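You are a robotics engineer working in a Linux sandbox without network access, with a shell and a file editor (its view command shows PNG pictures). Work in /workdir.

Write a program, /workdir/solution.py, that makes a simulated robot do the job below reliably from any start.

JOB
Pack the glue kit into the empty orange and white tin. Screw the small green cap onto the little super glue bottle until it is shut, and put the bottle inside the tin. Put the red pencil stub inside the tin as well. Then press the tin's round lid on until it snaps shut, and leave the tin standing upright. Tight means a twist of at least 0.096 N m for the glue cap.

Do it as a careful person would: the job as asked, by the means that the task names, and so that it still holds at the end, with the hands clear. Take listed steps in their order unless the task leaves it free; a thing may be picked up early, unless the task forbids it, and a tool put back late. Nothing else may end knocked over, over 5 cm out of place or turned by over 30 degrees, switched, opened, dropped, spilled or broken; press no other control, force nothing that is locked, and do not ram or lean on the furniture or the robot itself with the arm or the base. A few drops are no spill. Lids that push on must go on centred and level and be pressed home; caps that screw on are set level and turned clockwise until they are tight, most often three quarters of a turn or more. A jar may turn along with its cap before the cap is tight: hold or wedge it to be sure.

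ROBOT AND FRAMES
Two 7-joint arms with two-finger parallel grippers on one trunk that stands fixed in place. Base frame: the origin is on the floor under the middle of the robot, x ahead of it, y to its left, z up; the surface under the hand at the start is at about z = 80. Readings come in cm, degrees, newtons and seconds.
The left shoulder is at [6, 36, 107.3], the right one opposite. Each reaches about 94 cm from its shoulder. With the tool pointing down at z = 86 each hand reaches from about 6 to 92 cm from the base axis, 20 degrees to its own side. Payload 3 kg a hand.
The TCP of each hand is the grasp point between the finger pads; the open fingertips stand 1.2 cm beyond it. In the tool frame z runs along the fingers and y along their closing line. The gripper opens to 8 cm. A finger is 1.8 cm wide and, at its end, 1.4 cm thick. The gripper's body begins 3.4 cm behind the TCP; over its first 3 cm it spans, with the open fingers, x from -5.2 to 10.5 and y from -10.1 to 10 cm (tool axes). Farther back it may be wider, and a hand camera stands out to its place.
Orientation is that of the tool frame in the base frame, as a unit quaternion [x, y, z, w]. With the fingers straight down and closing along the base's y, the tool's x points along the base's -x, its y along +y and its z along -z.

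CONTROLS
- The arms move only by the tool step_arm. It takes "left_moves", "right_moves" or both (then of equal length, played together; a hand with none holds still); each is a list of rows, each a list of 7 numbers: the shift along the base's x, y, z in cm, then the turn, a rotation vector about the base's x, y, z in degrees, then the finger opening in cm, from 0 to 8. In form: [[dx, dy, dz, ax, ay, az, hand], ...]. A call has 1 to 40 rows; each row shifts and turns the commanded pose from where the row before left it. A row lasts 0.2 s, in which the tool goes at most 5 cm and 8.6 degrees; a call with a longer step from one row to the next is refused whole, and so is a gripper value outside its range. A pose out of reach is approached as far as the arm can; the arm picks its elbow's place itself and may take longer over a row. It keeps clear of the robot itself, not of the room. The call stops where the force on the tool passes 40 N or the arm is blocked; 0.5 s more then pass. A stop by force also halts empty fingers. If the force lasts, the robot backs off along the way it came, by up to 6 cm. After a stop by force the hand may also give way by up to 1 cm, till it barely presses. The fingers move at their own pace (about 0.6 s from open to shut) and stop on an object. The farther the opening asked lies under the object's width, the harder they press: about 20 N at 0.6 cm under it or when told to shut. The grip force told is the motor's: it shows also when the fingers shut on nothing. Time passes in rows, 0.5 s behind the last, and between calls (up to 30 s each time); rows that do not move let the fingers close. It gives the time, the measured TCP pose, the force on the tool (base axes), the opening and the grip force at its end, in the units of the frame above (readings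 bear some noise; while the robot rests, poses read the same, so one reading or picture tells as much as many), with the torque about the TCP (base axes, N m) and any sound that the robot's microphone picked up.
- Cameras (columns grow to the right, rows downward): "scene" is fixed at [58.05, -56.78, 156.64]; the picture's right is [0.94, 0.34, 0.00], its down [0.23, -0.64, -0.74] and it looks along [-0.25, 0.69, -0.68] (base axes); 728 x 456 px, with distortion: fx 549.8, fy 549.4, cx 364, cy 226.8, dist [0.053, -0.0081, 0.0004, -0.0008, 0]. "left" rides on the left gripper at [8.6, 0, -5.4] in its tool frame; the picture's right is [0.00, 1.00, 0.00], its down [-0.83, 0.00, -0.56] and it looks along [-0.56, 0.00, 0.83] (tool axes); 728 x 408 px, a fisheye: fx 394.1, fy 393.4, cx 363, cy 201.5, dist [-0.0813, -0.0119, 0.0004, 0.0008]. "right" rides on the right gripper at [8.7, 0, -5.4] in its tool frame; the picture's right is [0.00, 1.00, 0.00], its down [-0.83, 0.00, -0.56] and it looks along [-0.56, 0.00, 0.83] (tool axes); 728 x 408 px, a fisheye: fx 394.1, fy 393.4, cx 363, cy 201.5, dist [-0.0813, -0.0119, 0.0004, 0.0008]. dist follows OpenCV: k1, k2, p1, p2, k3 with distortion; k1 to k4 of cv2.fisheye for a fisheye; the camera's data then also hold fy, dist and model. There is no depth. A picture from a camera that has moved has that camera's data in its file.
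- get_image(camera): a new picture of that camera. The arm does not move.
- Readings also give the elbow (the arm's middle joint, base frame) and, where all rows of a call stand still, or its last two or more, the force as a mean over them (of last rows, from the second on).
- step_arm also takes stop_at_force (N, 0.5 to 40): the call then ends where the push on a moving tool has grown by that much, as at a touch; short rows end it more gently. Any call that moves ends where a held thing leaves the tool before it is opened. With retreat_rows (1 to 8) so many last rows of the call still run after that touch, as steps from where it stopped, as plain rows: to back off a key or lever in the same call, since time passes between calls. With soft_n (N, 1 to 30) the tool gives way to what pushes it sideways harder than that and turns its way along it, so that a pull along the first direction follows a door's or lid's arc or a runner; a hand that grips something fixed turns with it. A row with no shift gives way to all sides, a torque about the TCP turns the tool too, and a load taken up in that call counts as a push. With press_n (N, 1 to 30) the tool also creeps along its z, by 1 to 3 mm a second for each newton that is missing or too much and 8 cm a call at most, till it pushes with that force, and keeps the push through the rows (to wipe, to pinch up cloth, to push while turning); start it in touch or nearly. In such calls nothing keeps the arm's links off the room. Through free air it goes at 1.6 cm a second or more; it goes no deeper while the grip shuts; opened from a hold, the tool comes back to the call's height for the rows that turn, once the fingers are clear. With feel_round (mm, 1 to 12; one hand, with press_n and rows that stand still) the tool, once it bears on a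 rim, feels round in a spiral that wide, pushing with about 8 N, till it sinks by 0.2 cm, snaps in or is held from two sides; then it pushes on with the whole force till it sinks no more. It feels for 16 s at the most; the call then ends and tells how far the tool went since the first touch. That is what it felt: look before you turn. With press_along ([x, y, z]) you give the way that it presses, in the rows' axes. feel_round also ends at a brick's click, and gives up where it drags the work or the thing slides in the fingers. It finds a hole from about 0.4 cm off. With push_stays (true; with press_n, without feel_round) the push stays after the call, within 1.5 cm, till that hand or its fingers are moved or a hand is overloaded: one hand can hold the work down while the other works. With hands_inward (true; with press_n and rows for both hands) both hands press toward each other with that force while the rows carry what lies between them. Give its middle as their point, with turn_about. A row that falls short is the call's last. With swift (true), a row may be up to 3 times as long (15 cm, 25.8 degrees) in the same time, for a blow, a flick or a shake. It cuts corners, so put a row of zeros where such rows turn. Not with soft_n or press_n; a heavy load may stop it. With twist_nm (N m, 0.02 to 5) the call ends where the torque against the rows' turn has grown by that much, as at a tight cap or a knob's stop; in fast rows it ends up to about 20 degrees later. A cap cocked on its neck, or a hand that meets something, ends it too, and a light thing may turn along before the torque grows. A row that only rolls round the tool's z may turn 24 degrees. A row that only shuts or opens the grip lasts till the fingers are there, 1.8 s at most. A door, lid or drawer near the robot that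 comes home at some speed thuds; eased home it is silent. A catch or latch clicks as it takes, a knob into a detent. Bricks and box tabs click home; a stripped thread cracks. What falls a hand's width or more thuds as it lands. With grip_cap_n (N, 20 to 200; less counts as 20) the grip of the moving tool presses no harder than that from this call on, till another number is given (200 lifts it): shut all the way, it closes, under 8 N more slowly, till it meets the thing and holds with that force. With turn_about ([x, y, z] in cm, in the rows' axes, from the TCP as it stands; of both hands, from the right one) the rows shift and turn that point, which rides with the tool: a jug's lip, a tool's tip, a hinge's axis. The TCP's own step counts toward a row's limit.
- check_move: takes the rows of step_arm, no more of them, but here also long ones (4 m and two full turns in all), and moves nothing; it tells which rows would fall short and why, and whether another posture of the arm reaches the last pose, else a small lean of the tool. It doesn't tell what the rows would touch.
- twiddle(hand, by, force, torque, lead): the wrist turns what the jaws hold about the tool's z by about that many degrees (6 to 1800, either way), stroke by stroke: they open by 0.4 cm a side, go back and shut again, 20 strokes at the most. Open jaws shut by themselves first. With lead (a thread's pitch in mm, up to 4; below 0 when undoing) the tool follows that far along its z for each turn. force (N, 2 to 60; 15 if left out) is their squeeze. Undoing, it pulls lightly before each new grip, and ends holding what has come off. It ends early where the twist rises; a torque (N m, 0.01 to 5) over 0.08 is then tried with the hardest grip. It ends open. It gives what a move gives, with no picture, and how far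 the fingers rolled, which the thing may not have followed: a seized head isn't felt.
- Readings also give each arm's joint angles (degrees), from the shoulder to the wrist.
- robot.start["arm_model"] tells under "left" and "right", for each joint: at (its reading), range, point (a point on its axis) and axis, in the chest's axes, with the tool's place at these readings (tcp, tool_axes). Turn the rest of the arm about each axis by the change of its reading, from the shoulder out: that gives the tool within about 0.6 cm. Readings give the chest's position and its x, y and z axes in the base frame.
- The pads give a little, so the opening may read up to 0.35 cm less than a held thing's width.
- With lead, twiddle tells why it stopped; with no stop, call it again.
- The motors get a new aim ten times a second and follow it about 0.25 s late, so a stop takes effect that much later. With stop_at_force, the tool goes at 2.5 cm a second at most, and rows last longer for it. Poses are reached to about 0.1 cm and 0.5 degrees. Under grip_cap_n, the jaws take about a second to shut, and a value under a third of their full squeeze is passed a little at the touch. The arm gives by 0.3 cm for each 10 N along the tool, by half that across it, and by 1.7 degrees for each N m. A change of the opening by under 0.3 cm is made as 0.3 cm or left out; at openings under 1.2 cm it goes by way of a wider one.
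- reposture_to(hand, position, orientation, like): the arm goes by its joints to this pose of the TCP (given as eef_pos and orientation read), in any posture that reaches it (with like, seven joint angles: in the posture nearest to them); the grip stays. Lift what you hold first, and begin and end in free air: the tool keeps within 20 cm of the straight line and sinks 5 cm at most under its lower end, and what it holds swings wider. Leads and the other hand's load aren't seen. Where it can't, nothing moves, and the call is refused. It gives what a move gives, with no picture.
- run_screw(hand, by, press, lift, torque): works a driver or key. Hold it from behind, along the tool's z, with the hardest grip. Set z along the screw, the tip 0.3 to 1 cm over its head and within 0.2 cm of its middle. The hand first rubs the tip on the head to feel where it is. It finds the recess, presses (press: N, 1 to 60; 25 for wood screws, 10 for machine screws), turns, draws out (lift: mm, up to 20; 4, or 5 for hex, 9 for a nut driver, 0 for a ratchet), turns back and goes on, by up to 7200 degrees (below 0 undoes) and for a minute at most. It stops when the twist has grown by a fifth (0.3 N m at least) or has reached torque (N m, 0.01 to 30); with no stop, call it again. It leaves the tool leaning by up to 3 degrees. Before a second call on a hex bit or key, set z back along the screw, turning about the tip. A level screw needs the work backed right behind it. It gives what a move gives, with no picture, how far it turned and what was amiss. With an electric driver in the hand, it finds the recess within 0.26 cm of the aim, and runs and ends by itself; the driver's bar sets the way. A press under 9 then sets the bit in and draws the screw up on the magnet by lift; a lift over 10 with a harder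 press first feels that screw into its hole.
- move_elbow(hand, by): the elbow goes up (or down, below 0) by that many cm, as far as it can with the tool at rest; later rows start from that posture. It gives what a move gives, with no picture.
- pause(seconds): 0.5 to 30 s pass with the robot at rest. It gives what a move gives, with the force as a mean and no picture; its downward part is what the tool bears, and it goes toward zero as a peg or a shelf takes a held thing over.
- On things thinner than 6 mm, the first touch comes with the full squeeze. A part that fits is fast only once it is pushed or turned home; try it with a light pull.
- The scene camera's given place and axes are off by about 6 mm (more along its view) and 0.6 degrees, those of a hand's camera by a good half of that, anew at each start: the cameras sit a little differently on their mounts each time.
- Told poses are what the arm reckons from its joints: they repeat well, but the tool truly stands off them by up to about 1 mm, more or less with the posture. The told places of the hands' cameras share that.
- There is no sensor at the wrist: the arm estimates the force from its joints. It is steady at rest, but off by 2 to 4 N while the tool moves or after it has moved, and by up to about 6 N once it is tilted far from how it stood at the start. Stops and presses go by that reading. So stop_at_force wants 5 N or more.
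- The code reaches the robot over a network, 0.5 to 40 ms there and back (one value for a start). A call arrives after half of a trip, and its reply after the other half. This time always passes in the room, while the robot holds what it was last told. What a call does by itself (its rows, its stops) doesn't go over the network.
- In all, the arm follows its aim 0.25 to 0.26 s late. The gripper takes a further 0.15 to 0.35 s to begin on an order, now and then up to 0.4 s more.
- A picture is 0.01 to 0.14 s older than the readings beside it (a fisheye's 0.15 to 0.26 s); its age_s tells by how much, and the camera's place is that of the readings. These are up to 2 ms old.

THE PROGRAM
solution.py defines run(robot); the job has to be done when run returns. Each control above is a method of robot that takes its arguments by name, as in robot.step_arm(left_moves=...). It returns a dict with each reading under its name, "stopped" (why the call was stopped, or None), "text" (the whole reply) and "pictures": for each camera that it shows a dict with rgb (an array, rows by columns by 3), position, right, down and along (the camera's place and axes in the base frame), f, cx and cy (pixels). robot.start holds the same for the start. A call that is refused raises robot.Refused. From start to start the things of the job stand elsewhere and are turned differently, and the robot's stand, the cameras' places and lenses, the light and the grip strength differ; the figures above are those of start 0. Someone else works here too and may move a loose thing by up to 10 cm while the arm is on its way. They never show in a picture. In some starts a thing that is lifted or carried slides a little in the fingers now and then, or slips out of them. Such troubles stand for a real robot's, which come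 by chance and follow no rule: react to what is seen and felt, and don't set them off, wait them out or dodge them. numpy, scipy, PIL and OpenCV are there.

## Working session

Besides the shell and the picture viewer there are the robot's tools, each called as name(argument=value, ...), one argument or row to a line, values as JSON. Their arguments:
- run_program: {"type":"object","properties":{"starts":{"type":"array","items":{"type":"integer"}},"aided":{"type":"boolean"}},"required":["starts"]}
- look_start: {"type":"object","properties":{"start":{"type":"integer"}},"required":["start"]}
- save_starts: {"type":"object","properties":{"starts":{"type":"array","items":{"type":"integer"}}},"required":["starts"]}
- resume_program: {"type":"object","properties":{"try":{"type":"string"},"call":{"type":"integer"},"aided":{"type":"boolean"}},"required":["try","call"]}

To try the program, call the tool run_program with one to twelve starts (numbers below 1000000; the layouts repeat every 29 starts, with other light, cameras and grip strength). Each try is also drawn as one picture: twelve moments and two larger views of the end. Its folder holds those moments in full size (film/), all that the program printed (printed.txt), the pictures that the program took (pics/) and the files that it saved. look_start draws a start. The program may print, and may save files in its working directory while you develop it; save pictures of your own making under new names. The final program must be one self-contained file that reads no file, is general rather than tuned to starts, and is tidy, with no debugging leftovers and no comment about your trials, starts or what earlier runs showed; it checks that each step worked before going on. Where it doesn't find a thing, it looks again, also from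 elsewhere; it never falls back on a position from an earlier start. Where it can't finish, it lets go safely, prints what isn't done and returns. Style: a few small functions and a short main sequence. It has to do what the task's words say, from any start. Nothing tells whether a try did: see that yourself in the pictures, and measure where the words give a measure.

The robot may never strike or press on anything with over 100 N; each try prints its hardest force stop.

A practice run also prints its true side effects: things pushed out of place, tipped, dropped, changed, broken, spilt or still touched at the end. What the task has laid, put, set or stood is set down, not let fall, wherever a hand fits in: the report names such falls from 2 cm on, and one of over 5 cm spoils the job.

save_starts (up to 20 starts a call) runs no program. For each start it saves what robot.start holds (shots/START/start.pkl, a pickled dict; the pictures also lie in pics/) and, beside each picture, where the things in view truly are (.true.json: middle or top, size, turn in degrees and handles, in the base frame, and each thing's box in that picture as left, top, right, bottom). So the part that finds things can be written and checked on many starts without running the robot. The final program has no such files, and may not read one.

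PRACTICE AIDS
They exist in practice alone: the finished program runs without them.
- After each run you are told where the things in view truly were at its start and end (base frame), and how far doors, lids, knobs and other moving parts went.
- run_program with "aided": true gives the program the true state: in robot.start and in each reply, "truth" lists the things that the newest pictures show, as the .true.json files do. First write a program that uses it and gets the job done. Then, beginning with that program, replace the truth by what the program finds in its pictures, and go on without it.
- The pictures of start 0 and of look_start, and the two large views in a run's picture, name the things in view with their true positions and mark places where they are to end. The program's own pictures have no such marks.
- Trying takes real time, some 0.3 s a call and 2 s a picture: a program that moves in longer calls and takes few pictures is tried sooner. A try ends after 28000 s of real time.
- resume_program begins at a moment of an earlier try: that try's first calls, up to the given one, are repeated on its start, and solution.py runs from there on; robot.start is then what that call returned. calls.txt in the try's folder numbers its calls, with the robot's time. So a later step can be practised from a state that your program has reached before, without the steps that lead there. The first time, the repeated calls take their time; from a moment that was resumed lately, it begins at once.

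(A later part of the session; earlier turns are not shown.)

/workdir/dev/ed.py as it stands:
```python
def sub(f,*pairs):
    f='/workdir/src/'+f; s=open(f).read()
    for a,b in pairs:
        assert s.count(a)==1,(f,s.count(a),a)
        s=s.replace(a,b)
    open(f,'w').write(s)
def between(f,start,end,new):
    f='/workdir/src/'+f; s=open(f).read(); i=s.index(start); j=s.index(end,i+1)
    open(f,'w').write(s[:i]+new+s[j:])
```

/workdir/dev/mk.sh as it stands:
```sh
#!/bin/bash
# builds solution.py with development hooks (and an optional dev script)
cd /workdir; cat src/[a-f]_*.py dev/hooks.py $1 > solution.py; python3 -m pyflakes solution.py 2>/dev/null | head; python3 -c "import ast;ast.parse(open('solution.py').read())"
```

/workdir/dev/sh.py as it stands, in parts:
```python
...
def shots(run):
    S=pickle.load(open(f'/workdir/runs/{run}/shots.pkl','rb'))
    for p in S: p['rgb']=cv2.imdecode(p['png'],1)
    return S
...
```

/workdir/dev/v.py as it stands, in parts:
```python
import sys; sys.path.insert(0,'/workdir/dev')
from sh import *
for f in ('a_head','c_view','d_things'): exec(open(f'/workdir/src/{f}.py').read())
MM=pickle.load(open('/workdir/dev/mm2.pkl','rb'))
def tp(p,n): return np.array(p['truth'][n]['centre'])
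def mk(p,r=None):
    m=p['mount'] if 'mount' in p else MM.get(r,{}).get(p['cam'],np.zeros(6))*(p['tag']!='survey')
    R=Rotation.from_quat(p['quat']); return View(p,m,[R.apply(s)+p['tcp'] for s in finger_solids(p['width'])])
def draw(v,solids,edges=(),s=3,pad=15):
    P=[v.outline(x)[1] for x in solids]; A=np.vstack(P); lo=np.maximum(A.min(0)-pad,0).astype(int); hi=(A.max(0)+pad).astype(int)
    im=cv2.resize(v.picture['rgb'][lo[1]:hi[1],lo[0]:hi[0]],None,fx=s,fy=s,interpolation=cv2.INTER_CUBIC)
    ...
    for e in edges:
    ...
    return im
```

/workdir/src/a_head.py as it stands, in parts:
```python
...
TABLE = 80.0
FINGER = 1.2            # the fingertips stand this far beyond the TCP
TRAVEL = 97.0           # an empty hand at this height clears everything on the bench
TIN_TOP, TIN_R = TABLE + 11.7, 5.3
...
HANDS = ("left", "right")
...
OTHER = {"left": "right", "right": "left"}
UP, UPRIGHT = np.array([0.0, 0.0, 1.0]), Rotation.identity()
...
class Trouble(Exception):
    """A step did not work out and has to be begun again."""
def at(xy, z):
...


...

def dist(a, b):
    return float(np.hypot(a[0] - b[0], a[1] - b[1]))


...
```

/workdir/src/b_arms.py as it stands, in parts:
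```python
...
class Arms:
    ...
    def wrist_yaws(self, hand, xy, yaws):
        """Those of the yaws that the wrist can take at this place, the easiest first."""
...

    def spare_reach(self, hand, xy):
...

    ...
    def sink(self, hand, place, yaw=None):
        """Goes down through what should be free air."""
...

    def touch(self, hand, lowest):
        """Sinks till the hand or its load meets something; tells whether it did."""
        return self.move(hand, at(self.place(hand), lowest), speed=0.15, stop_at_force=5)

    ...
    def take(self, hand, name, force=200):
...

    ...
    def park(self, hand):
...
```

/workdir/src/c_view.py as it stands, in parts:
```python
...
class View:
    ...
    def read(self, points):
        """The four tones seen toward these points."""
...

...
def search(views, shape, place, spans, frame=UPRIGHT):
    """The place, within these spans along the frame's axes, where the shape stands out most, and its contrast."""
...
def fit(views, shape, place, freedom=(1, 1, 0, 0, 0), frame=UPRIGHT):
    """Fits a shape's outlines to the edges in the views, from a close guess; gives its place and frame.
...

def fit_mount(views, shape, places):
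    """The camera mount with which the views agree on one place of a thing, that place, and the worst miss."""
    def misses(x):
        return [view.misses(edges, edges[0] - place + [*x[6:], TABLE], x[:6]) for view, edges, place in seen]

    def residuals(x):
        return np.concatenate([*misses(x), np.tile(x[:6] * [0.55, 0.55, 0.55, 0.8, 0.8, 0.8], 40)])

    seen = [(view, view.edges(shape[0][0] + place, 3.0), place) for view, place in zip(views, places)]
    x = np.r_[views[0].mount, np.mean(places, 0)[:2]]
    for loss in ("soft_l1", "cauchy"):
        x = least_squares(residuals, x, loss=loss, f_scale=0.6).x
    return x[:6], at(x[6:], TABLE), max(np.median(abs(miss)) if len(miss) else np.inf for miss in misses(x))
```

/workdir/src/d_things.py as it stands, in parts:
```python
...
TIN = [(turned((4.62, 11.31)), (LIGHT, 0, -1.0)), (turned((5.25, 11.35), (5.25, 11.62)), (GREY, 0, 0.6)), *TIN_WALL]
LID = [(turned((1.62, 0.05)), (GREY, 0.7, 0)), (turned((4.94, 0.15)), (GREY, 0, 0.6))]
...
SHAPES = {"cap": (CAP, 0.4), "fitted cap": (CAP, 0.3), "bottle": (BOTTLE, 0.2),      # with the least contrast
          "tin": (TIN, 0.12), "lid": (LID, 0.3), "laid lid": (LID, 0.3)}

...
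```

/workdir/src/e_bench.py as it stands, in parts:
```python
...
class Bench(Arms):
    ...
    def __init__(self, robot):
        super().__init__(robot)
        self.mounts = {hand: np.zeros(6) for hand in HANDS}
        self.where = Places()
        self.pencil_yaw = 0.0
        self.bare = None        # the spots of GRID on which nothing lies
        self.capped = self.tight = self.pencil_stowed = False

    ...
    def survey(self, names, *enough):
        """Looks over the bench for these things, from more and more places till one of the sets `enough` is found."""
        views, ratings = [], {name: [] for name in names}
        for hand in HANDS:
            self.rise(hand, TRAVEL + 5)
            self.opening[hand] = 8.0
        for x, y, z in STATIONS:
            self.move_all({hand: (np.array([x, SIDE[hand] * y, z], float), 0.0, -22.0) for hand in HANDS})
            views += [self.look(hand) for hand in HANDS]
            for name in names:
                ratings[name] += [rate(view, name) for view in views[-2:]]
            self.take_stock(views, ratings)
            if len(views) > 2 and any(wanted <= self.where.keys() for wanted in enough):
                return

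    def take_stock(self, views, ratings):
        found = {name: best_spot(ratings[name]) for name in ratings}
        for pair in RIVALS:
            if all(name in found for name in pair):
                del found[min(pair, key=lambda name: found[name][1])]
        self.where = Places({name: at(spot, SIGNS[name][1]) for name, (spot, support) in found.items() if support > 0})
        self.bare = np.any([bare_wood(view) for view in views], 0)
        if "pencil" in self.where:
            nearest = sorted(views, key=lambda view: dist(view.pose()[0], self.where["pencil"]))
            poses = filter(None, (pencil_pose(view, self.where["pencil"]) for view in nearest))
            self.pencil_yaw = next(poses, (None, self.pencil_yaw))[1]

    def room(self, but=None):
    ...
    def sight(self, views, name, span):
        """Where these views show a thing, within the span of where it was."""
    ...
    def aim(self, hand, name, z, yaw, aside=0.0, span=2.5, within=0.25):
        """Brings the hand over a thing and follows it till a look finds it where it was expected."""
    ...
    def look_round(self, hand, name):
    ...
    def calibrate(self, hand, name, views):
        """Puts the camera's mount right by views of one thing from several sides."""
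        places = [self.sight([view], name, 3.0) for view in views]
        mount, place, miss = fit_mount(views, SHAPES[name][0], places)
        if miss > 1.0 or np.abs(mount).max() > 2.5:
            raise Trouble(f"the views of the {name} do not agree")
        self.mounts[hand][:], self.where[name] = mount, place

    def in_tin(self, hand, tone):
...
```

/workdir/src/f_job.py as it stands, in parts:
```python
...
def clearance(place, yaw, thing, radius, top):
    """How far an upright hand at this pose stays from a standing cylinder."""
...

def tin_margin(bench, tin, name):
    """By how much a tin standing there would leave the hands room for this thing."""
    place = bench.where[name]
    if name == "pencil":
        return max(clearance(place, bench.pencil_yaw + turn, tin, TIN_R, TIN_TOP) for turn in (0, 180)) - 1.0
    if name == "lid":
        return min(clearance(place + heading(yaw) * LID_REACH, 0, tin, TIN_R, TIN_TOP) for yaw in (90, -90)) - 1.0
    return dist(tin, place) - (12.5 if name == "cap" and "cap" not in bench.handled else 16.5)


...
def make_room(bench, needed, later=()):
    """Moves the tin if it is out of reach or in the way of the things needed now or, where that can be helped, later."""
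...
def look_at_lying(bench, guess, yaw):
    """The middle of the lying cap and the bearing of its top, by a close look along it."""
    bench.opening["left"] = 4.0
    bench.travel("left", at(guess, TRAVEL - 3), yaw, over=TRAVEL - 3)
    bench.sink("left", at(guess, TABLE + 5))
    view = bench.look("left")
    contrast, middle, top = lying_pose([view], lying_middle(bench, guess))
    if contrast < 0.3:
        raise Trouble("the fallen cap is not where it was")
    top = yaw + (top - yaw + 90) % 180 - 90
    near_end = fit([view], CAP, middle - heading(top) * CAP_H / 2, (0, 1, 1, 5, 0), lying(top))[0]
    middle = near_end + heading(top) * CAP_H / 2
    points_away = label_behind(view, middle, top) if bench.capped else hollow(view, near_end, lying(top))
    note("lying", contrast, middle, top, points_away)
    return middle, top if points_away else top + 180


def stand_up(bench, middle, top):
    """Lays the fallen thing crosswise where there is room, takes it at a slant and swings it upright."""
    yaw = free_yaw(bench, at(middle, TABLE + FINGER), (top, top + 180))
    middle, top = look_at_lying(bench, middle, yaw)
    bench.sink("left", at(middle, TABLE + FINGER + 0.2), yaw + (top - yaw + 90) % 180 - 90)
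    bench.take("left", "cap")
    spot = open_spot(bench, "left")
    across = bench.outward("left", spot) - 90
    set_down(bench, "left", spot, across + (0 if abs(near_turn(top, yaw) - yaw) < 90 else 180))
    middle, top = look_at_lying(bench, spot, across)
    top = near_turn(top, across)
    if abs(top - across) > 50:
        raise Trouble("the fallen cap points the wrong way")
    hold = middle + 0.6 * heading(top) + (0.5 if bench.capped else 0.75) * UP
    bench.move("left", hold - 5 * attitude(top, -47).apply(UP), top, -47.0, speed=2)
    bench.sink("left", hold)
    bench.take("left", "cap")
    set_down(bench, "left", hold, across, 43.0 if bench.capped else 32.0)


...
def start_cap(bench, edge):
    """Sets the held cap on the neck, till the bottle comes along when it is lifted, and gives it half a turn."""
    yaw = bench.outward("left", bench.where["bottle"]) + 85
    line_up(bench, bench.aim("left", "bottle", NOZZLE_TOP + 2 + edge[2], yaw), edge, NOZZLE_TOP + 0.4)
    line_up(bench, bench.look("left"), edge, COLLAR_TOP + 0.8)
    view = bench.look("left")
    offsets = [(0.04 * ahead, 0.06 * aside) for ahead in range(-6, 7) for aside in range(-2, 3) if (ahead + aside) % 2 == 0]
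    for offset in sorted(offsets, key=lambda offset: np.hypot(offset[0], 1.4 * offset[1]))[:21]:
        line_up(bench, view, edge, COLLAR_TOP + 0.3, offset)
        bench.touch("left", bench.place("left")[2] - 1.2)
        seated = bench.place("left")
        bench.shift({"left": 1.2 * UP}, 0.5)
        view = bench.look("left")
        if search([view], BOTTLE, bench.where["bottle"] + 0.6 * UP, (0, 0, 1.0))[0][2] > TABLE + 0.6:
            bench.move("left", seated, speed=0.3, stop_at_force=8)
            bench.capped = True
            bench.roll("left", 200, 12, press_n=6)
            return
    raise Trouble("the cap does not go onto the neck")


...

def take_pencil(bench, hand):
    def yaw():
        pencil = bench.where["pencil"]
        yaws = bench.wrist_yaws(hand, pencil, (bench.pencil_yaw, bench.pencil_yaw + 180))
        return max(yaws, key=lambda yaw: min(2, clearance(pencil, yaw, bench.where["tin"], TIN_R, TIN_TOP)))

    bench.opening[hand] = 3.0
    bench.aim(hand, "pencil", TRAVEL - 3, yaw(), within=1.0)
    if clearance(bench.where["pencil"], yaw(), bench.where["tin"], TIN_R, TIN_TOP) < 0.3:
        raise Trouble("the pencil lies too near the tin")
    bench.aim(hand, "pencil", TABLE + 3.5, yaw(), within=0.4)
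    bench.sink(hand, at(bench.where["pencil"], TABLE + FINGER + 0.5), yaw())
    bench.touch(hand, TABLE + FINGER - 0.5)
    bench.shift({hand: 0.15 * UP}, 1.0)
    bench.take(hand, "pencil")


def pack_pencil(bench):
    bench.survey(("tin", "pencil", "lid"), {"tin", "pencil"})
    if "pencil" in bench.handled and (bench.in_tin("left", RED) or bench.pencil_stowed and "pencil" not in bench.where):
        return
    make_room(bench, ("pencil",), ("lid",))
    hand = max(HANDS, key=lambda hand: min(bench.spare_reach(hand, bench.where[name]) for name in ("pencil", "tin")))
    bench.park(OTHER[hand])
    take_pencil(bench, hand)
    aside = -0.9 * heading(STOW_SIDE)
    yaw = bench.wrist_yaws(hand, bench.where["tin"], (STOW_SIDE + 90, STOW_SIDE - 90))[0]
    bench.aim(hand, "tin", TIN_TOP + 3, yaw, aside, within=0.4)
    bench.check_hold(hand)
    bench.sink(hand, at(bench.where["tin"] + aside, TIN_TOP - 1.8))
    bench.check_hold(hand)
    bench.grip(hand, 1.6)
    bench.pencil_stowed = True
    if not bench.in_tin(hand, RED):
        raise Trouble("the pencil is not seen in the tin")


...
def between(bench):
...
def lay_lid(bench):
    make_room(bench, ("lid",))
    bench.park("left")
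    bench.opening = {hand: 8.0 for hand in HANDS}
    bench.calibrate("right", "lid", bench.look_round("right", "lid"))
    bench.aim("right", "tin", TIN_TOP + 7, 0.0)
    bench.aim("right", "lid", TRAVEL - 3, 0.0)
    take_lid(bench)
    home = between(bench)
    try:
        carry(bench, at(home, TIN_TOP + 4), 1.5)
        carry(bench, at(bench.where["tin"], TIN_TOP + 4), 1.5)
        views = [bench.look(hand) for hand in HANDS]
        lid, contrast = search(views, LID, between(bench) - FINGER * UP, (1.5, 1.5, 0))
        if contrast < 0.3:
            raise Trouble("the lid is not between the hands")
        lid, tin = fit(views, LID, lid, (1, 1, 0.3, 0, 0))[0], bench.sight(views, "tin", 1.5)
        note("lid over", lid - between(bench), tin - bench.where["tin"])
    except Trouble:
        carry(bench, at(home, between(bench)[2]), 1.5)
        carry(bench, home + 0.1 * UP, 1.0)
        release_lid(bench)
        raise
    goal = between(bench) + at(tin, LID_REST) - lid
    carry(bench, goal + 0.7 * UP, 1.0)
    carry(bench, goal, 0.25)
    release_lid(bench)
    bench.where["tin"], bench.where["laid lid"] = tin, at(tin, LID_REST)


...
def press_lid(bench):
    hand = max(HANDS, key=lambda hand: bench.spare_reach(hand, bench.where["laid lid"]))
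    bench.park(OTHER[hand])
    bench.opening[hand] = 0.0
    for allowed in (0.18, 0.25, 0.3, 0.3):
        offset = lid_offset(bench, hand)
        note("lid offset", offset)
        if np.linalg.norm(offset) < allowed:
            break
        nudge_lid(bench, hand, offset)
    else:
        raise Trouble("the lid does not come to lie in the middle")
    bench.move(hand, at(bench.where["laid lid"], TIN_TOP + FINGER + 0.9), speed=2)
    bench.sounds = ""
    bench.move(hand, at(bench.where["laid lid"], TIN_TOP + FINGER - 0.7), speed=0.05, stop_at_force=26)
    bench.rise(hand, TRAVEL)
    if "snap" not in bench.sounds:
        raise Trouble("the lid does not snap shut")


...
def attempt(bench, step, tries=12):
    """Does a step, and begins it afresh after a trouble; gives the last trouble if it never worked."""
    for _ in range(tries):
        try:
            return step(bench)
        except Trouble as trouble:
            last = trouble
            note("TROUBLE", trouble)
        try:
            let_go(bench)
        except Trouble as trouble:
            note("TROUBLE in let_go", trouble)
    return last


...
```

View /tmp/m.png

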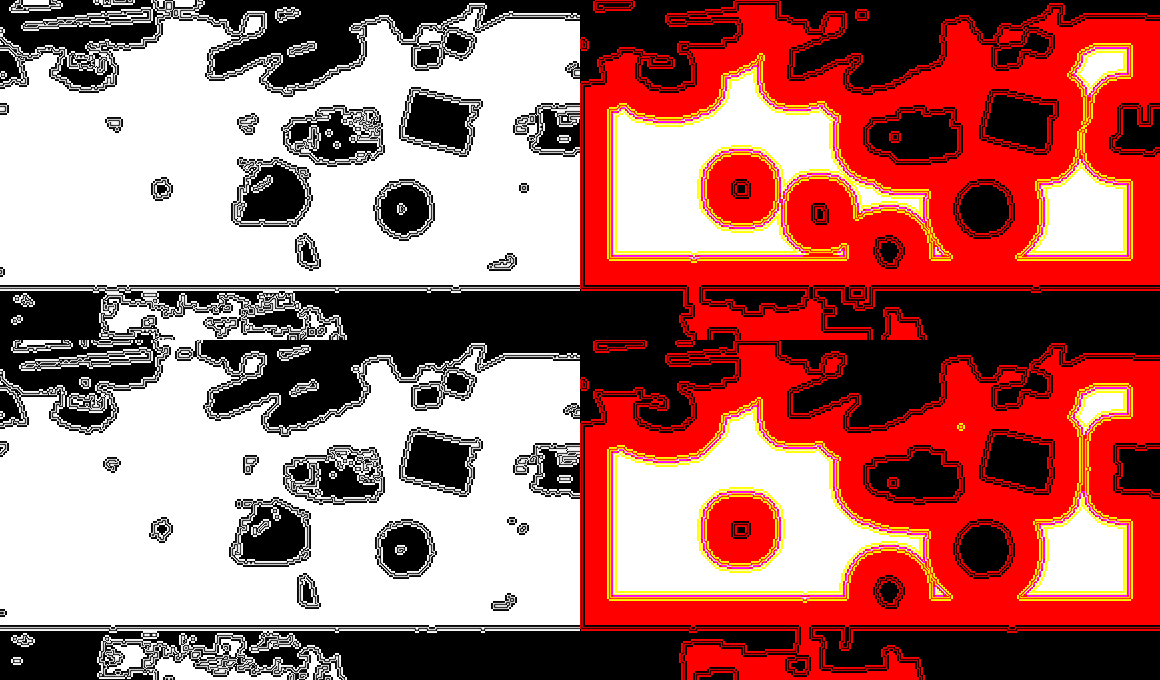

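```bash
cd /workdir && cat > /tmp/a.py <<'E'
import sys,glob; sys.path.insert(0,'/workdir/dev')
from v import *
from multiprocessing import Pool
np.set_printoptions(precision=3,suppress=True,linewidth=200)
src=open('/workdir/src/c_view.py').read(); src=src[src.index('def fit_mount'):]
def job(r):
    S=shots(r); out={}
    idx=[k for k,p in enumerate(S) if p['tag'].endswith('lay_lid/look_round')][:3]
    if not idx: return None
    test=[k for k,p in enumerate(S) if k>idx[-1] and p['cam']=='right' and 'lay_lid' in p['tag']]
    for pa,passes in ((.55,1),(.55,2),(.25,2),(.25,3)):
        g=dict(globals()); exec(src.replace('0.55, 0.55, 0.55',f'0.55, 0.55, {pa}'),g)
        m=np.zeros(6); vs=[mk(S[k]) for k in idx]
        for v in vs: v.mount=m
        L=at(tp(S[idx[0]],'lid'),TABLE)
        for _ in range(passes):
            pl=[fit([v],LID,search([v],LID,L,(3,3,0))[0])[0] for v in vs]; m[:],place,miss=g['fit_mount'](vs,LID,pl)
        e=[*(place-L)[:2]]
        for k in (test[0],test[-1]):
            v=mk(S[k]); v.mount=m; T=at(tp(S[k],'tin'),TABLE); e+=[*(fit([v],TIN,search([v],TIN,T,(1.5,1.5,0))[0])[0]-T)[:2]]
        L=tp(S[k],'lid')-.2*UP; e+=[*(fit([v],LID,search([v],LID,L,(1.5,1.5,0))[0])[0]-L)[:2],m[2]]
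        out[pa,passes]=e
    return out
with Pool(8) as P: R=[x for x in P.map(job,[d[5:] for d in sorted(glob.glob('runs/03[57]_*'))]) if x]
for k in R[0]:
    A=np.array([x[k] for x in R]); print(k,'mean',A.mean(0),'\n          std ',A.std(0))
E
nproc; time python3 /tmp/a.py
```

```text
2
(0.55, 1) mean [-0.036 -0.007 -0.099  0.05  -0.133 -0.083  0.073  0.189  0.19 ] 
          std  [0.053 0.076 0.072 0.092 0.12  0.097 0.091 0.147 0.401]
(0.55, 2) mean [-0.033 -0.008 -0.11   0.045 -0.114 -0.066  0.062  0.164  0.206] 
          std  [0.053 0.077 0.075 0.091 0.105 0.093 0.099 0.101 0.43 ]
(0.25, 2) mean [-0.033 -0.007 -0.11   0.045 -0.114 -0.067  0.062  0.163  0.207] 
          std  [0.053 0.077 0.075 0.091 0.105 0.094 0.099 0.101 0.432]
(0.25, 3) mean [-0.033 -0.007 -0.109  0.045 -0.114 -0.067  0.062  0.163  0.207] 
          std  [0.053 0.077 0.074 0.091 0.105 0.094 0.099 0.101 0.432]
real	1m24.707s
user	1m44.786s
sys	0m52.724s
```

```bash
cd /workdir && python3 - <<'E'
import sys; sys.path.insert(0,'dev')
from ed import *
sub('d_things.py',('"lid": (LID, 0.3), "laid lid": (LID, 0.3)','"lid": (LID, 0.2), "laid lid": (LID, 0.25)'))
sub('b_arms.py',('''    def touch(self, hand, lowest):''','''    def touch(self, hand, lowest, speed=0.07):'''),('lowest), speed=0.15, stop','lowest), speed=speed, stop'))
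sub('e_bench.py',('''        places = [self.sight([view], name, 3.0) for view in views]
        mount, place, miss = fit_mount(views, SHAPES[name][0], places)
        if miss > 1.0 or np.abs(mount).max() > 2.5:
            raise Trouble(f"the views of the {name} do not agree")
        self.mounts[hand][:], self.where[name] = mount, place
''','''        for _ in range(2):
            places = [self.sight([view], name, 3.0) for view in views]
            mount, place, miss = fit_mount(views, SHAPES[name][0], places)
            if miss > 1.0 or np.abs(mount).max() > 2.5:
                raise Trouble(f"the views of the {name} do not agree")
            self.mounts[hand][:], self.where[name] = mount, place
'''),
('''        self.capped = self.tight''','''        self.troubles = 0       # in the step at hand; each one makes the next survey more thorough
        self.capped = self.tight'''),
('if len(views) > 2 and any','if len(views) > 2 * (1 + self.troubles) and any'),
('''            self.pencil_yaw = next(poses, (None, self.pencil_yaw))[1]
''','''            self.where["pencil"], self.pencil_yaw = next(poses, (self.where["pencil"], self.pencil_yaw))
'''))
sub('f_job.py',('bench.touch("left", bench.place("left")[2] - 1.2)','bench.touch("left", bench.place("left")[2] - 1.2, speed=0.15)'),
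('''        return max(clearance(place, bench.pencil_yaw + turn, tin, TIN_R, TIN_TOP) for turn in (0, 180)) - 1.0
''','''        return max(pencil_grasps(bench, tin))[0] - 1.0
'''),
('''def tin_margin(''','''def pencil_grasps(bench, tin):
    """The ways to take the pencil: the gap to a tin standing there (3 if it is more), the spare reach, hand and yaw."""
    pencil = bench.where["pencil"]
    reach = {hand: bench.spare_reach(hand, pencil) for hand in HANDS}
    return [(min(3, clearance(pencil, yaw, tin, TIN_R, TIN_TOP)), min(reach[hand], bench.spare_reach(hand, tin)), hand, yaw)
            for hand in HANDS if reach[hand] >= min(0, max(reach.values()))
            for yaw in bench.wrist_yaws(hand, pencil, (bench.pencil_yaw, bench.pencil_yaw + 180))]


def tin_margin('''),
('''    make_room(bench, ("lid",))
    bench.park("left")
    bench.opening = {hand: 8.0 for hand in HANDS}
    bench.calibrate("right", "lid", bench.look_round("right", "lid"))
    bench.aim("right", "tin", TIN_TOP + 7, 0.0)
''','''    make_room(bench, ("lid",))
    bench.park("left")
    bench.calibrate("right", "lid", bench.look_round("right", "lid"))
    bench.aim("right", "tin", TIN_TOP + 7, 0.0)
    make_room(bench, ("lid",))
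    bench.park("left")
    bench.opening = {hand: 8.0 for hand in HANDS}
'''),
('TIN_TOP + FINGER - 0.7), speed=0.05, stop_at_force=26)','TIN_TOP + FINGER - 1.2), speed=0.06, stop_at_force=34)'),
('''        if contrast < 0.3:
            raise Trouble("the lid is not between''','''        if contrast < 0.2:
            raise Trouble("the lid is not between'''),
('''    for _ in range(tries):
''','''    for bench.troubles in range(tries):
'''))
between('f_job.py','def take_pencil','    bench.sink(hand, at(bench.where["pencil"], TABLE + FINGER + 0.5)','''def take_pencil(bench):
    """Picks up the pencil; gives the hand that holds it."""
    _, _, hand, yaw = max(pencil_grasps(bench, bench.where["tin"]))
    bench.park(OTHER[hand])
    bench.opening[hand] = 3.0
    bench.aim(hand, "pencil", TRAVEL - 3, yaw, within=1.0)
    yaw = in_line(bench.pencil_yaw, yaw)
    if clearance(bench.where["pencil"], yaw, bench.where["tin"], TIN_R, TIN_TOP) < 0.3:
        make_room(bench, ("pencil",), ("lid",))
        raise Trouble("the pencil lay too near the tin")
    bench.aim(hand, "pencil", TABLE + 3.5, yaw, within=0.4)
''')
sub('f_job.py',('TABLE + FINGER + 0.5), yaw())','TABLE + FINGER + 0.5), in_line(bench.pencil_yaw, yaw))'),
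('''    bench.take(hand, "pencil")
''','''    bench.take(hand, "pencil")
    return hand
'''),
('''    hand = max(HANDS, key=lambda hand: min(bench.spare_reach(hand, bench.where[name]) for name in ("pencil", "tin")))
    bench.park(OTHER[hand])
    take_pencil(bench, hand)
''','''    hand = take_pencil(bench)
'''),
('top = yaw + (top - yaw + 90) % 180 - 90','top = in_line(top, yaw)'),('yaw + (top - yaw + 90) % 180 - 90)','in_line(top, yaw))'))
sub('a_head.py',('def dist(','''def in_line(angle, to):
    """The angle, plus half turns, that lies nearest to `to`."""
    return to + (angle - to + 90) % 180 - 90


def dist('''))
E
grep -n "troubles" src/*.py; dev/mk.sh
```

```text
src/e_bench.py:25:        self.troubles = 0       # in the step at hand; each one makes the next survey more thorough
src/e_bench.py:46:            if len(views) > 2 * (1 + self.troubles) and any(wanted <= self.where.keys() for wanted in enough):
src/f_job.py:557:    for bench.troubles in range(tries):
```

```bash
cd /workdir && python3 - <<'E'
import sys; sys.path.insert(0,'dev')
from ed import *
sub('f_job.py',('''    for bench.troubles in range(tries):
''','''    for tried in range(tries):
        bench.troubles = tried
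'''))
E
dev/mk.sh
```

```text
(no output)
```

run_program(
  starts=[41,95,100,92,93,94,96,98,99,101],
  aided=true,
)

```text
start 41: the program ran to its end; ended at 159 s after 114 calls; force stops 0; side effects: super glue/cap is still touched; picture: runs/038_start41/film.png
truly, at the start (base frame, cm): super glue bottle middle [39.8, 7.1, 83.9], turned 53.0 degrees; wood varnish tin middle [48.6, -2.2, 85.8], turned -84.0 degrees; pencil stub middle [41.0, -12.8, 80.4], turned -153.0 degrees; glue cap middle [52.0, 20.0, 81.4], turned -90.0 degrees; sanding block middle [62.5, -17.0, 81.5], turned -82.0 degrees; lid middle [48.0, -28.0, 80.2], turned -90.0 degrees; torn glue card middle [65.6, -34.7, 80.0], turned -15.0 degrees
truly, at the end (base frame, cm): super glue bottle middle [39.9, 7.1, 83.9], turned 53.0 degrees; wood varnish tin middle [50.8, -8.7, 85.8], turned -82.0 degrees; pencil stub middle [41.0, -12.8, 80.4], turned -153.0 degrees; glue cap middle [39.9, 7.1, 87.0], turned 15.0 degrees; sanding block middle [62.5, -17.0, 81.5], turned -82.0 degrees; lid middle [48.0, -28.0, 80.2], turned -90.0 degrees; bar clamp screw handle middle [76.4, -7.9, 81.3], turned to 0.0 degrees (shut -432.0, open 4032.0); maple test piece middle [64.0, -63.5, 80.9], turned -86.0 degrees; torn glue card middle [65.6, -34.7, 80.0], turned -15.0 degrees
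truly, parts that move: bar clamp screw handle turns from -432 (shut) to 4032 (open) degrees: 0 at the start, 0 to 0 on the way, 0 at the end; bar clamp pad slides from -3 (shut) to 28 (open) mm: 0 at the start, 0 to 0 on the way, 0 at the end; bar clamp clutch lever turns from 0 (shut) to 14 (open) degrees: -0 at the start, -0 to -0 on the way, -0 at the end; bar clamp jaw slides from 30 (shut) to 325 (open) mm: 122.5 at the start, 122.5 to 122.5 on the way, 122.5 at the end; caliper slider slides from 0 (shut) to 150 (open) mm: 0 at the start, 0 to 0 on the way, 0 at the end
ERROR

start 95: the program ran to its end; ended at 155 s after 116 calls; force stops 0; side effects: super glue/cap is still touched; picture: runs/038_start95/film.png
truly, at the start (base frame, cm): super glue bottle middle [49.1, 14.0, 83.9], turned -130.0 degrees; wood varnish tin middle [62.8, 5.5, 85.8], turned 1.0 degrees; pencil stub middle [41.5, -15.8, 80.4], turned 85.0 degrees; glue cap middle [57.0, 25.0, 81.4], turned -90.0 degrees; lid middle [53.0, -23.0, 80.2], turned -90.0 degrees; sanding block middle [67.5, -12.0, 81.5], turned -82.0 degrees; torn glue card middle [70.6, -29.7, 80.0], turned -15.0 degrees
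truly, at the end (base frame, cm): super glue bottle middle [49.1, 14.0, 83.9], turned -130.0 degrees; wood varnish tin middle [55.6, -4.0, 85.8], turned 4.0 degrees; pencil stub middle [41.5, -15.8, 80.4], turned 85.0 degrees; glue cap middle [49.2, 14.0, 87.2], turned 28.0 degrees; sanding block middle [67.5, -12.0, 81.5], turned -82.0 degrees; bar clamp screw handle middle [81.4, -2.9, 81.3], turned to 0.0 degrees (shut -432.0, open 4032.0); lid middle [53.0, -23.0, 80.2], turned -90.0 degrees; pine spacer block middle [81.5, 40.0, 80.9], turned -10.0 degrees
truly, parts that move: bar clamp screw handle turns from -432 (shut) to 4032 (open) degrees: 0 at the start, 0 to 0 on the way, 0 at the end; bar clamp pad slides from -3 (shut) to 28 (open) mm: 0 at the start, 0 to 0 on the way, 0 at the end; bar clamp clutch lever turns from 0 (shut) to 14 (open) degrees: -0 at the start, -0 to -0 on the way, -0 at the end; bar clamp jaw slides from 30 (shut) to 325 (open) mm: 122.5 at the start, 122.5 to 122.5 on the way, 122.5 at the end; caliper slider slides from 0 (shut) to 150 (open) mm: 0 at the start, 0 to 0 on the way, 0 at the end
ERROR

start 100: the program ran to its end; ended at 144 s after 105 calls; force stops 0; side effects: super glue/cap is still touched; picture: runs/038_start100/film.png
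truly, at the start (base frame, cm): super glue bottle middle [52.3, 44.3, 83.9], turned 132.0 degrees; wood varnish tin middle [39.8, -1.3, 85.8], turned -70.0 degrees; pencil stub middle [32.1, 10.6, 80.4], turned 43.0 degrees; sanding block middle [57.5, -7.0, 81.5], turned -82.0 degrees; bar clamp screw handle middle [71.4, 2.1, 81.3], turned to 0.0 degrees (shut -432.0, open 4032.0); bar clamp pad middle [75.6, -8.6, 81.3], slid to 0.0 (shut -0.3, open 2.8); bar clamp clutch lever middle [78.1, -2.9, 81.3], turned to -0.0 degrees (shut 0.0, open 14.0); bar clamp jaw middle [79.6, -4.1, 81.3], slid to 12.25 (shut 3.0, open 32.5); bar clamp middle [76.9, -0.8, 81.3], turned -68.0 degrees; torn glue card middle [60.6, -24.7, 80.0], turned -15.0 degrees; lid middle [43.0, -18.0, 80.2], turned -90.0 degrees; card shim middle [73.5, -22.5, 80.0], turned -78.0 degrees; glue cap middle [47.0, 30.0, 81.4], turned -90.0 degrees; digital caliper middle [85.4, 8.1, 80.4], turned -89.0 degrees
truly, at the end (base frame, cm): super glue bottle middle [52.3, 44.3, 83.9], turned 132.0 degrees; wood varnish tin middle [39.8, -1.3, 85.8], turned -70.0 degrees; pencil stub middle [32.1, 10.6, 80.4], turned 43.0 degrees; glue cap middle [52.3, 44.3, 86.9], turned 55.0 degrees; pine spacer block middle [71.5, 45.0, 80.9], turned -10.0 degrees; clamping batten middle [79.5, 45.0, 80.9], turned -84.0 degrees; maple test piece middle [59.0, -53.5, 80.9], turned -86.0 degrees; 10 mm straight bit middle [69.0, -59.6, 83.1], turned -90.0 degrees; 13 mm straight bit middle [69.0, -63.2, 83.2], turned -50.0 degrees
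truly, parts that move: bar clamp screw handle turns from -432 (shut) to 4032 (open) degrees: 0 at the start, 0 to 0 on the way, 0 at the end; bar clamp pad slides from -3 (shut) to 28 (open) mm: 0 at the start, 0 to 0 on the way, 0 at the end; bar clamp clutch lever turns from 0 (shut) to 14 (open) degrees: -0 at the start, -0 to -0 on the way, -0 at the end; bar clamp jaw slides from 30 (shut) to 325 (open) mm: 122.5 at the start, 122.5 to 122.5 on the way, 122.5 at the end; caliper slider slides from 0 (shut) to 150 (open) mm: 0 at the start, 0 to 0 on the way, 0 at the end
ERROR

start 92: the program ran to its end; ended at 149 s after 112 calls; force stops 0; side effects: super glue/cap is still touched; picture: runs/038_start92/film.png
truly, at the start (base frame, cm): super glue bottle middle [44.2, 16.6, 83.9], turned 38.0 degrees; wood varnish tin middle [59.4, 1.4, 85.8], turned -100.0 degrees; pencil stub middle [39.5, -24.6, 80.4], turned 180.0 degrees; glue cap middle [52.0, 25.0, 81.4], turned -90.0 degrees; sanding block middle [62.5, -12.0, 81.5], turned -82.0 degrees; pine spacer block middle [76.5, 40.0, 80.9], turned -10.0 degrees
truly, at the end (base frame, cm): super glue bottle middle [44.2, 16.6, 83.9], turned 38.0 degrees; wood varnish tin middle [59.4, 1.4, 85.8], turned -100.0 degrees; pencil stub middle [39.5, -24.6, 80.4], turned 180.0 degrees; glue cap middle [44.2, 16.6, 87.0], turned 48.0 degrees; sanding block middle [62.5, -12.0, 81.5], turned -82.0 degrees; bar clamp screw handle middle [76.4, -2.9, 81.3], turned to 0.0 degrees (shut -432.0, open 4032.0); pine spacer block middle [76.5, 40.0, 80.9], turned -10.0 degrees; lid middle [48.0, -23.0, 80.2], turned -90.0 degrees; maple test piece middle [64.0, -58.5, 80.9], turned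 -86.0 degrees
truly, parts that move: bar clamp screw handle turns from -432 (shut) to 4032 (open) degrees: 0 at the start, 0 to 0 on the way, 0 at the end; bar clamp pad slides from -3 (shut) to 28 (open) mm: 0 at the start, 0 to 0 on the way, 0 at the end; bar clamp clutch lever turns from 0 (shut) to 14 (open) degrees: -0 at the start, -0 to -0 on the way, -0 at the end; bar clamp jaw slides from 30 (shut) to 325 (open) mm: 122.5 at the start, 122.5 to 122.5 on the way, 122.5 at the end; caliper slider slides from 0 (shut) to 150 (open) mm: 0 at the start, 0 to 0 on the way, 0 at the end; caliper power button slides from 0 (shut) to 1 (open) mm: -0 at the start, -0 to -0 on the way, -0 at the end; caliper zero button slides from 0 (shut) to 1 (open) mm: -0 at the start, -0 to -0 on the way, -0 at the end
ERROR

start 93: the program ran to its end; ended at 137 s after 97 calls; force stops 0; side effects: super glue/cap is still touched; picture: runs/038_start93/film.png
truly, at the start (base frame, cm): super glue bottle middle [49.8, 25.3, 83.9], turned -142.0 degrees; wood varnish tin middle [37.9, 2.4, 85.8], turned 129.0 degrees; pencil stub middle [42.0, -15.0, 80.4], turned -144.0 degrees; sanding block middle [62.5, -17.0, 81.5], turned -82.0 degrees; bar clamp screw handle middle [76.4, -7.9, 81.3], turned to 0.0 degrees (shut -432.0, open 4032.0); bar clamp pad middle [80.6, -18.6, 81.3], slid to 0.0 (shut -0.3, open 2.8); bar clamp clutch lever middle [83.1, -12.9, 81.3], turned to -0.0 degrees (shut 0.0, open 14.0); glue cap middle [52.0, 20.0, 81.4], turned -90.0 degrees; bar clamp jaw middle [84.6, -14.1, 81.3], slid to 12.25 (shut 3.0, open 32.5); bar clamp middle [81.9, -10.8, 81.3], turned -69.0 degrees; torn glue card middle [65.6, -34.7, 80.0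], turned -15.0 degrees; card shim middle [78.5, -32.5, 80.0], turned -78.0 degrees; lid middle [48.0, -28.0, 80.2], turned -90.0 degrees; digital caliper middle [90.4, -1.9, 80.4], turned -89.0 degrees
truly, at the end (base frame, cm): super glue bottle middle [49.8, 25.3, 83.9], turned -142.0 degrees; wood varnish tin middle [37.9, 2.4, 85.8], turned 129.0 degrees; pencil stub middle [42.0, -15.0, 80.4], turned -144.0 degrees; glue cap middle [49.8, 25.3, 87.0], turned -107.0 degrees; pine spacer block middle [76.5, 35.0, 80.9], turned -10.0 degrees; clamping batten middle [84.5, 35.0, 80.9], turned -84.0 degrees; lid middle [48.0, -28.0, 80.2], turned -90.0 degrees; bar clamp screw handle middle [76.4, -7.9, 81.3], turned to 0.0 degrees (shut -432.0, open 4032.0); maple test piece middle [64.0, -63.5, 80.9], turned -86.0 degrees; torn glue card middle [65.6, -34.7, 80.0], turned -15.0 degrees; sanding block middle [62.5, -17.0, 81.5], turned -82.0 degrees
truly, parts that move: bar clamp screw handle turns from -432 (shut) to 4032 (open) degrees: 0 at the start, 0 to 0 on the way, 0 at the end; bar clamp pad slides from -3 (shut) to 28 (open) mm: 0 at the start, 0 to 0 on the way, 0 at the end; bar clamp clutch lever turns from 0 (shut) to 14 (open) degrees: -0 at the start, -0 to -0 on the way, -0 at the end; bar clamp jaw slides from 30 (shut) to 325 (open) mm: 122.5 at the start, 122.5 to 122.5 on the way, 122.5 at the end; caliper slider slides from 0 (shut) to 150 (open) mm: 0 at the start, 0 to 0 on the way, 0 at the end
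ERROR

start 94: the program ran to its end; ended at 137 s after 100 calls; force stops 0; side effects: super glue/cap is still touched; picture: runs/038_start94/film.png
truly, at the start (base frame, cm): super glue bottle middle [59.7, 15.3, 83.9], turned 153.0 degrees; wood varnish tin middle [38.4, -13.7, 85.8], turned 63.0 degrees; pencil stub middle [37.4, -30.7, 80.4], turned 114.0 degrees; lid middle [48.0, -28.0, 80.2], turned -90.0 degrees; sanding block middle [62.5, -17.0, 81.5], turned -82.0 degrees; glue cap middle [52.0, 20.0, 81.4], turned -90.0 degrees; torn glue card middle [65.6, -34.7, 80.0], turned -15.0 degrees
truly, at the end (base frame, cm): super glue bottle middle [59.7, 15.2, 83.9], turned 153.0 degrees; wood varnish tin middle [38.4, -13.7, 85.8], turned 63.0 degrees; pencil stub middle [37.4, -30.7, 80.4], turned 114.0 degrees; glue cap middle [59.7, 15.2, 87.0], turned 41.0 degrees; pine spacer block middle [76.5, 35.0, 80.9], turned -10.0 degrees; bar clamp screw handle middle [76.4, -7.9, 81.3], turned to 0.0 degrees (shut -432.0, open 4032.0); clamping batten middle [84.5, 35.0, 80.9], turned -84.0 degrees; caliper power button middle [90.5, 7.0, 81.6], slid to -0.0 (shut 0.0, open 0.1); sanding block middle [62.5, -17.0, 81.5], turned -82.0 degrees; caliper zero button middle [90.5, 4.7, 81.6], slid to -0.0 (shut 0.0, open 0.1); caliper slider middle [91.3, 5.1, 80.8], slid to 0.0 (shut 0.0, open 15.0); digital caliper middle [90.4, -1.9, 80.4], turned -89.0 degrees; bar clamp jaw middle [84.6, -14.1, 81.3], slid to 12.25 (shut 3.0, open 32.5); lid middle [48.0, -28.0, 80.2], turned -90.0 degrees; maple test piece middle [64.0, -63.5, 80.9], turned -86.0 degrees; bar clamp middle [81.9, -10.8, 81.3], turned -69.0 degrees
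truly, parts that move: bar clamp screw handle turns from -432 (shut) to 4032 (open) degrees: 0 at the start, 0 to 0 on the way, 0 at the end; bar clamp pad slides from -3 (shut) to 28 (open) mm: 0 at the start, 0 to 0 on the way, 0 at the end; bar clamp clutch lever turns from 0 (shut) to 14 (open) degrees: -0 at the start, -0 to -0 on the way, -0 at the end; bar clamp jaw slides from 30 (shut) to 325 (open) mm: 122.5 at the start, 122.5 to 122.5 on the way, 122.5 at the end; caliper slider slides from 0 (shut) to 150 (open) mm: 0 at the start, 0 to 0 on the way, 0 at the end; caliper power button slides from 0 (shut) to 1 (open) mm: -0 at the start, -0 to -0 on the way, -0 at the end; caliper zero button slides from 0 (shut) to 1 (open) mm: -0 at the start, -0 to -0 on the way, -0 at the end
ERROR

start 96: the program ran to its end; ended at 165 s after 134 calls; force stops 0; side effects: super glue/cap is still touched; picture: runs/038_start96/film.png
truly, at the start (base frame, cm): super glue bottle middle [62.9, -2.5, 83.9], turned -160.0 degrees; wood varnish tin middle [50.9, 2.3, 85.8], turned 91.0 degrees; pencil stub middle [39.7, -4.1, 80.4], turned 18.0 degrees; torn glue card middle [65.6, -29.7, 80.0], turned -15.0 degrees; glue cap middle [52.0, 25.0, 81.4], turned -90.0 degrees; lid middle [48.0, -23.0, 80.2], turned -90.0 degrees; sanding block middle [62.5, -12.0, 81.5], turned -82.0 degrees; card shim middle [78.5, -27.5, 80.0], turned -78.0 degrees; card shim middle [81.0, -33.5, 80.0], turned -110.0 degrees; bar clamp pad middle [80.6, -13.6, 81.3], slid to 0.0 (shut -0.3, open 2.8); maple test piece middle [64.0, -58.5, 80.9], turned -86.0 degrees
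truly, at the end (base frame, cm): super glue bottle middle [62.9, -2.5, 84.1], turned -160.0 degrees; wood varnish tin middle [46.2, 5.5, 85.8], turned 89.0 degrees; pencil stub middle [39.7, -4.1, 80.4], turned 18.0 degrees; glue cap middle [62.9, -2.5, 87.1], turned 21.0 degrees; sanding block middle [62.5, -12.0, 81.5], turned -82.0 degrees; bar clamp screw handle middle [76.4, -2.9, 81.3], turned to 0.0 degrees (shut -432.0, open 4032.0); bar clamp pad middle [80.6, -13.6, 81.3], slid to 0.0 (shut -0.3, open 2.8); bar clamp clutch lever middle [83.1, -7.9, 81.3], turned to -0.0 degrees (shut 0.0, open 14.0); bar clamp jaw middle [84.6, -9.1, 81.3], slid to 12.25 (shut 3.0, open 32.5); lid middle [48.0, -23.0, 80.2], turned -90.0 degrees; bar clamp middle [81.9, -5.8, 81.3], turned -68.0 degrees; torn glue card middle [65.6, -29.7, 80.0], turned -15.0 degrees; digital caliper middle [90.4, 3.1, 80.4], turned -89.0 degrees; card shim middle [78.5, -27.5, 80.0], turned -78.0 degrees; caliper slider middle [91.3, 10.2, 80.8], slid to 0.0 (shut 0.0, open 15.0); maple test piece middle [64.0, -58.5, 80.9], turned -86.0 degrees
truly, parts that move: bar clamp pad slides from -3 (shut) to 28 (open) mm: 0 at the start, 0 to 0 on the way, 0 at the end; bar clamp screw handle turns from -432 (shut) to 4032 (open) degrees: 0 at the start, 0 to 0 on the way, 0 at the end; bar clamp clutch lever turns from 0 (shut) to 14 (open) degrees: -0 at the start, -0 to -0 on the way, -0 at the end; bar clamp jaw slides from 30 (shut) to 325 (open) mm: 122.5 at the start, 122.5 to 122.5 on the way, 122.5 at the end; caliper slider slides from 0 (shut) to 150 (open) mm: 0 at the start, 0 to 0 on the way, 0 at the end
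ERROR

start 98: the program ran to its end; ended at 155 s after 110 calls; force stops 0; side effects: super glue/cap is still touched; picture: runs/038_start98/film.png
truly, at the start (base frame, cm): super glue bottle middle [41.4, 26.4, 83.9], turned 9.0 degrees; wood varnish tin middle [53.4, 13.8, 85.8], turned -112.0 degrees; pencil stub middle [38.4, 9.7, 80.4], turned -62.0 degrees; sanding block middle [62.5, -12.0, 81.5], turned -82.0 degrees; bar clamp screw handle middle [76.4, -2.9, 81.3], turned to 0.0 degrees (shut -432.0, open 4032.0); glue cap middle [52.0, 25.0, 81.4], turned -90.0 degrees; bar clamp pad middle [80.6, -13.6, 81.3], slid to 0.0 (shut -0.3, open 2.8); bar clamp clutch lever middle [83.1, -7.9, 81.3], turned to -0.0 degrees (shut 0.0, open 14.0); bar clamp jaw middle [84.6, -9.1, 81.3], slid to 12.25 (shut 3.0, open 32.5); lid middle [48.0, -23.0, 80.2], turned -90.0 degrees; torn glue card middle [65.6, -29.7, 80.0], turned -15.0 degrees; bar clamp middle [81.9, -5.8, 81.3], turned -69.0 degrees
truly, at the end (base frame, cm): super glue bottle middle [41.5, 26.4, 83.9], turned 9.0 degrees; wood varnish tin middle [54.3, 10.7, 85.8], turned -114.0 degrees; pencil stub middle [38.4, 9.7, 80.4], turned -62.0 degrees; glue cap middle [41.5, 26.4, 87.0], turned 30.0 degrees; pine spacer block middle [76.5, 40.0, 80.9], turned -10.0 degrees; maple test piece middle [64.0, -58.5, 80.9], turned -86.0 degrees; lid middle [48.0, -23.0, 80.2], turned -90.0 degrees; sanding block middle [62.5, -12.0, 81.5], turned -82.0 degrees
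truly, parts that move: bar clamp screw handle turns from -432 (shut) to 4032 (open) degrees: 0 at the start, 0 to 0 on the way, 0 at the end; bar clamp pad slides from -3 (shut) to 28 (open) mm: 0 at the start, 0 to 0 on the way, 0 at the end; bar clamp clutch lever turns from 0 (shut) to 14 (open) degrees: -0 at the start, -0 to -0 on the way, -0 at the end; bar clamp jaw slides from 30 (shut) to 325 (open) mm: 122.5 at the start, 122.5 to 122.5 on the way, 122.5 at the end; caliper slider slides from 0 (shut) to 150 (open) mm: 0 at the start, 0 to 0 on the way, 0 at the end
ERROR

start 99: the program ran to its end; ended at 156 s after 110 calls; force stops 0; side effects: super glue/cap is still touched; picture: runs/038_start99/film.png
truly, at the start (base frame, cm): super glue bottle middle [39.8, 7.1, 83.9], turned 53.0 degrees; wood varnish tin middle [48.6, -2.2, 85.8], turned -84.0 degrees; pencil stub middle [41.0, -12.8, 80.4], turned -153.0 degrees; glue cap middle [52.0, 20.0, 81.4], turned -90.0 degrees; sanding block middle [62.5, -17.0, 81.5], turned -82.0 degrees; pine spacer block middle [76.5, 35.0, 80.9], turned -10.0 degrees; torn glue card middle [65.6, -34.7, 80.0], turned -15.0 degrees; lid middle [48.0, -28.0, 80.2], turned -90.0 degrees
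truly, at the end (base frame, cm): super glue bottle middle [39.8, 7.1, 83.9], turned 53.0 degrees; wood varnish tin middle [50.8, -7.5, 85.8], turned -84.0 degrees; pencil stub middle [41.0, -12.8, 80.4], turned -153.0 degrees; glue cap middle [39.8, 7.1, 87.0], turned 15.0 degrees; sanding block middle [62.5, -17.0, 81.5], turned -82.0 degrees; lid middle [48.0, -28.0, 80.2], turned -90.0 degrees; bar clamp screw handle middle [76.4, -7.9, 81.3], turned to 0.0 degrees (shut -432.0, open 4032.0); maple test piece middle [64.0, -63.5, 80.9], turned -86.0 degrees; torn glue card middle [65.6, -34.7, 80.0], turned -15.0 degrees
truly, parts that move: bar clamp screw handle turns from -432 (shut) to 4032 (open) degrees: 0 at the start, 0 to 0 on the way, 0 at the end; bar clamp pad slides from -3 (shut) to 28 (open) mm: 0 at the start, 0 to 0 on the way, 0 at the end; bar clamp clutch lever turns from 0 (shut) to 14 (open) degrees: -0 at the start, -0 to -0 on the way, -0 at the end; bar clamp jaw slides from 30 (shut) to 325 (open) mm: 122.5 at the start, 122.5 to 122.5 on the way, 122.5 at the end; caliper slider slides from 0 (shut) to 150 (open) mm: 0 at the start, 0 to 0 on the way, 0 at the end
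ERROR

start 101: the program ran to its end; ended at 138 s after 98 calls; force stops 0; side effects: super glue/cap is still touched; picture: runs/038_start101/film.png
truly, at the start (base frame, cm): super glue bottle middle [76.2, 32.3, 83.9], turned 170.0 degrees; wood varnish tin middle [41.9, 3.4, 85.8], turned 162.0 degrees; pencil stub middle [48.1, 18.5, 80.4], turned 148.0 degrees; glue cap middle [52.0, 30.0, 81.4], turned -90.0 degrees; sanding block middle [62.5, -7.0, 81.5], turned -82.0 degrees
truly, at the end (base frame, cm): super glue bottle middle [76.2, 32.3, 83.9], turned 170.0 degrees; wood varnish tin middle [41.9, 3.4, 85.8], turned 162.0 degrees; pencil stub middle [48.1, 18.5, 80.4], turned 148.0 degrees; glue cap middle [76.2, 32.3, 87.0], turned 42.0 degrees; pine spacer block middle [76.5, 45.0, 80.9], turned -10.0 degrees; clamping batten middle [84.5, 45.0, 80.9], turned -84.0 degrees; caliper power button middle [90.5, 17.0, 81.6], slid to -0.0 (shut 0.0, open 0.1); caliper slider middle [91.3, 15.1, 80.8], slid to 0.0 (shut 0.0, open 15.0); digital caliper middle [90.4, 8.1, 80.4], turned -89.0 degrees; bar clamp screw handle middle [76.4, 2.1, 81.3], turned to 0.0 degrees (shut -432.0, open 4032.0); bar clamp clutch lever middle [83.1, -2.9, 81.3], turned to -0.0 degrees (shut 0.0, open 14.0); bar clamp jaw middle [84.6, -4.1, 81.3], slid to 12.25 (shut 3.0, open 32.5); steel rule middle [112.0, 21.1, 80.0], turned 4.0 degrees; maple test piece middle [64.0, -53.5, 80.9], turned -86.0 degrees; bar clamp pad middle [80.6, -8.6, 81.3], slid to 0.0 (shut -0.3, open 2.8); sanding block middle [62.5, -7.0, 81.5], turned -82.0 degrees
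truly, parts that move: bar clamp screw handle turns from -432 (shut) to 4032 (open) degrees: 0 at the start, 0 to 0 on the way, 0 at the end; bar clamp pad slides from -3 (shut) to 28 (open) mm: 0 at the start, 0 to 0 on the way, 0 at the end; bar clamp clutch lever turns from 0 (shut) to 14 (open) degrees: -0 at the start, -0 to -0 on the way, -0 at the end; bar clamp jaw slides from 30 (shut) to 325 (open) mm: 122.5 at the start, 122.5 to 122.5 on the way, 122.5 at the end; caliper slider slides from 0 (shut) to 150 (open) mm: 0 at the start, 0 to 0 on the way, 0 at the end; caliper power button slides from 0 (shut) to 1 (open) mm: -0 at the start, -0 to -0 on the way, -0 at the end; caliper zero button slides from 0 (shut) to 1 (open) mm: -0 at the start, -0 to -0 on the way, -0 at the end
ERROR
```

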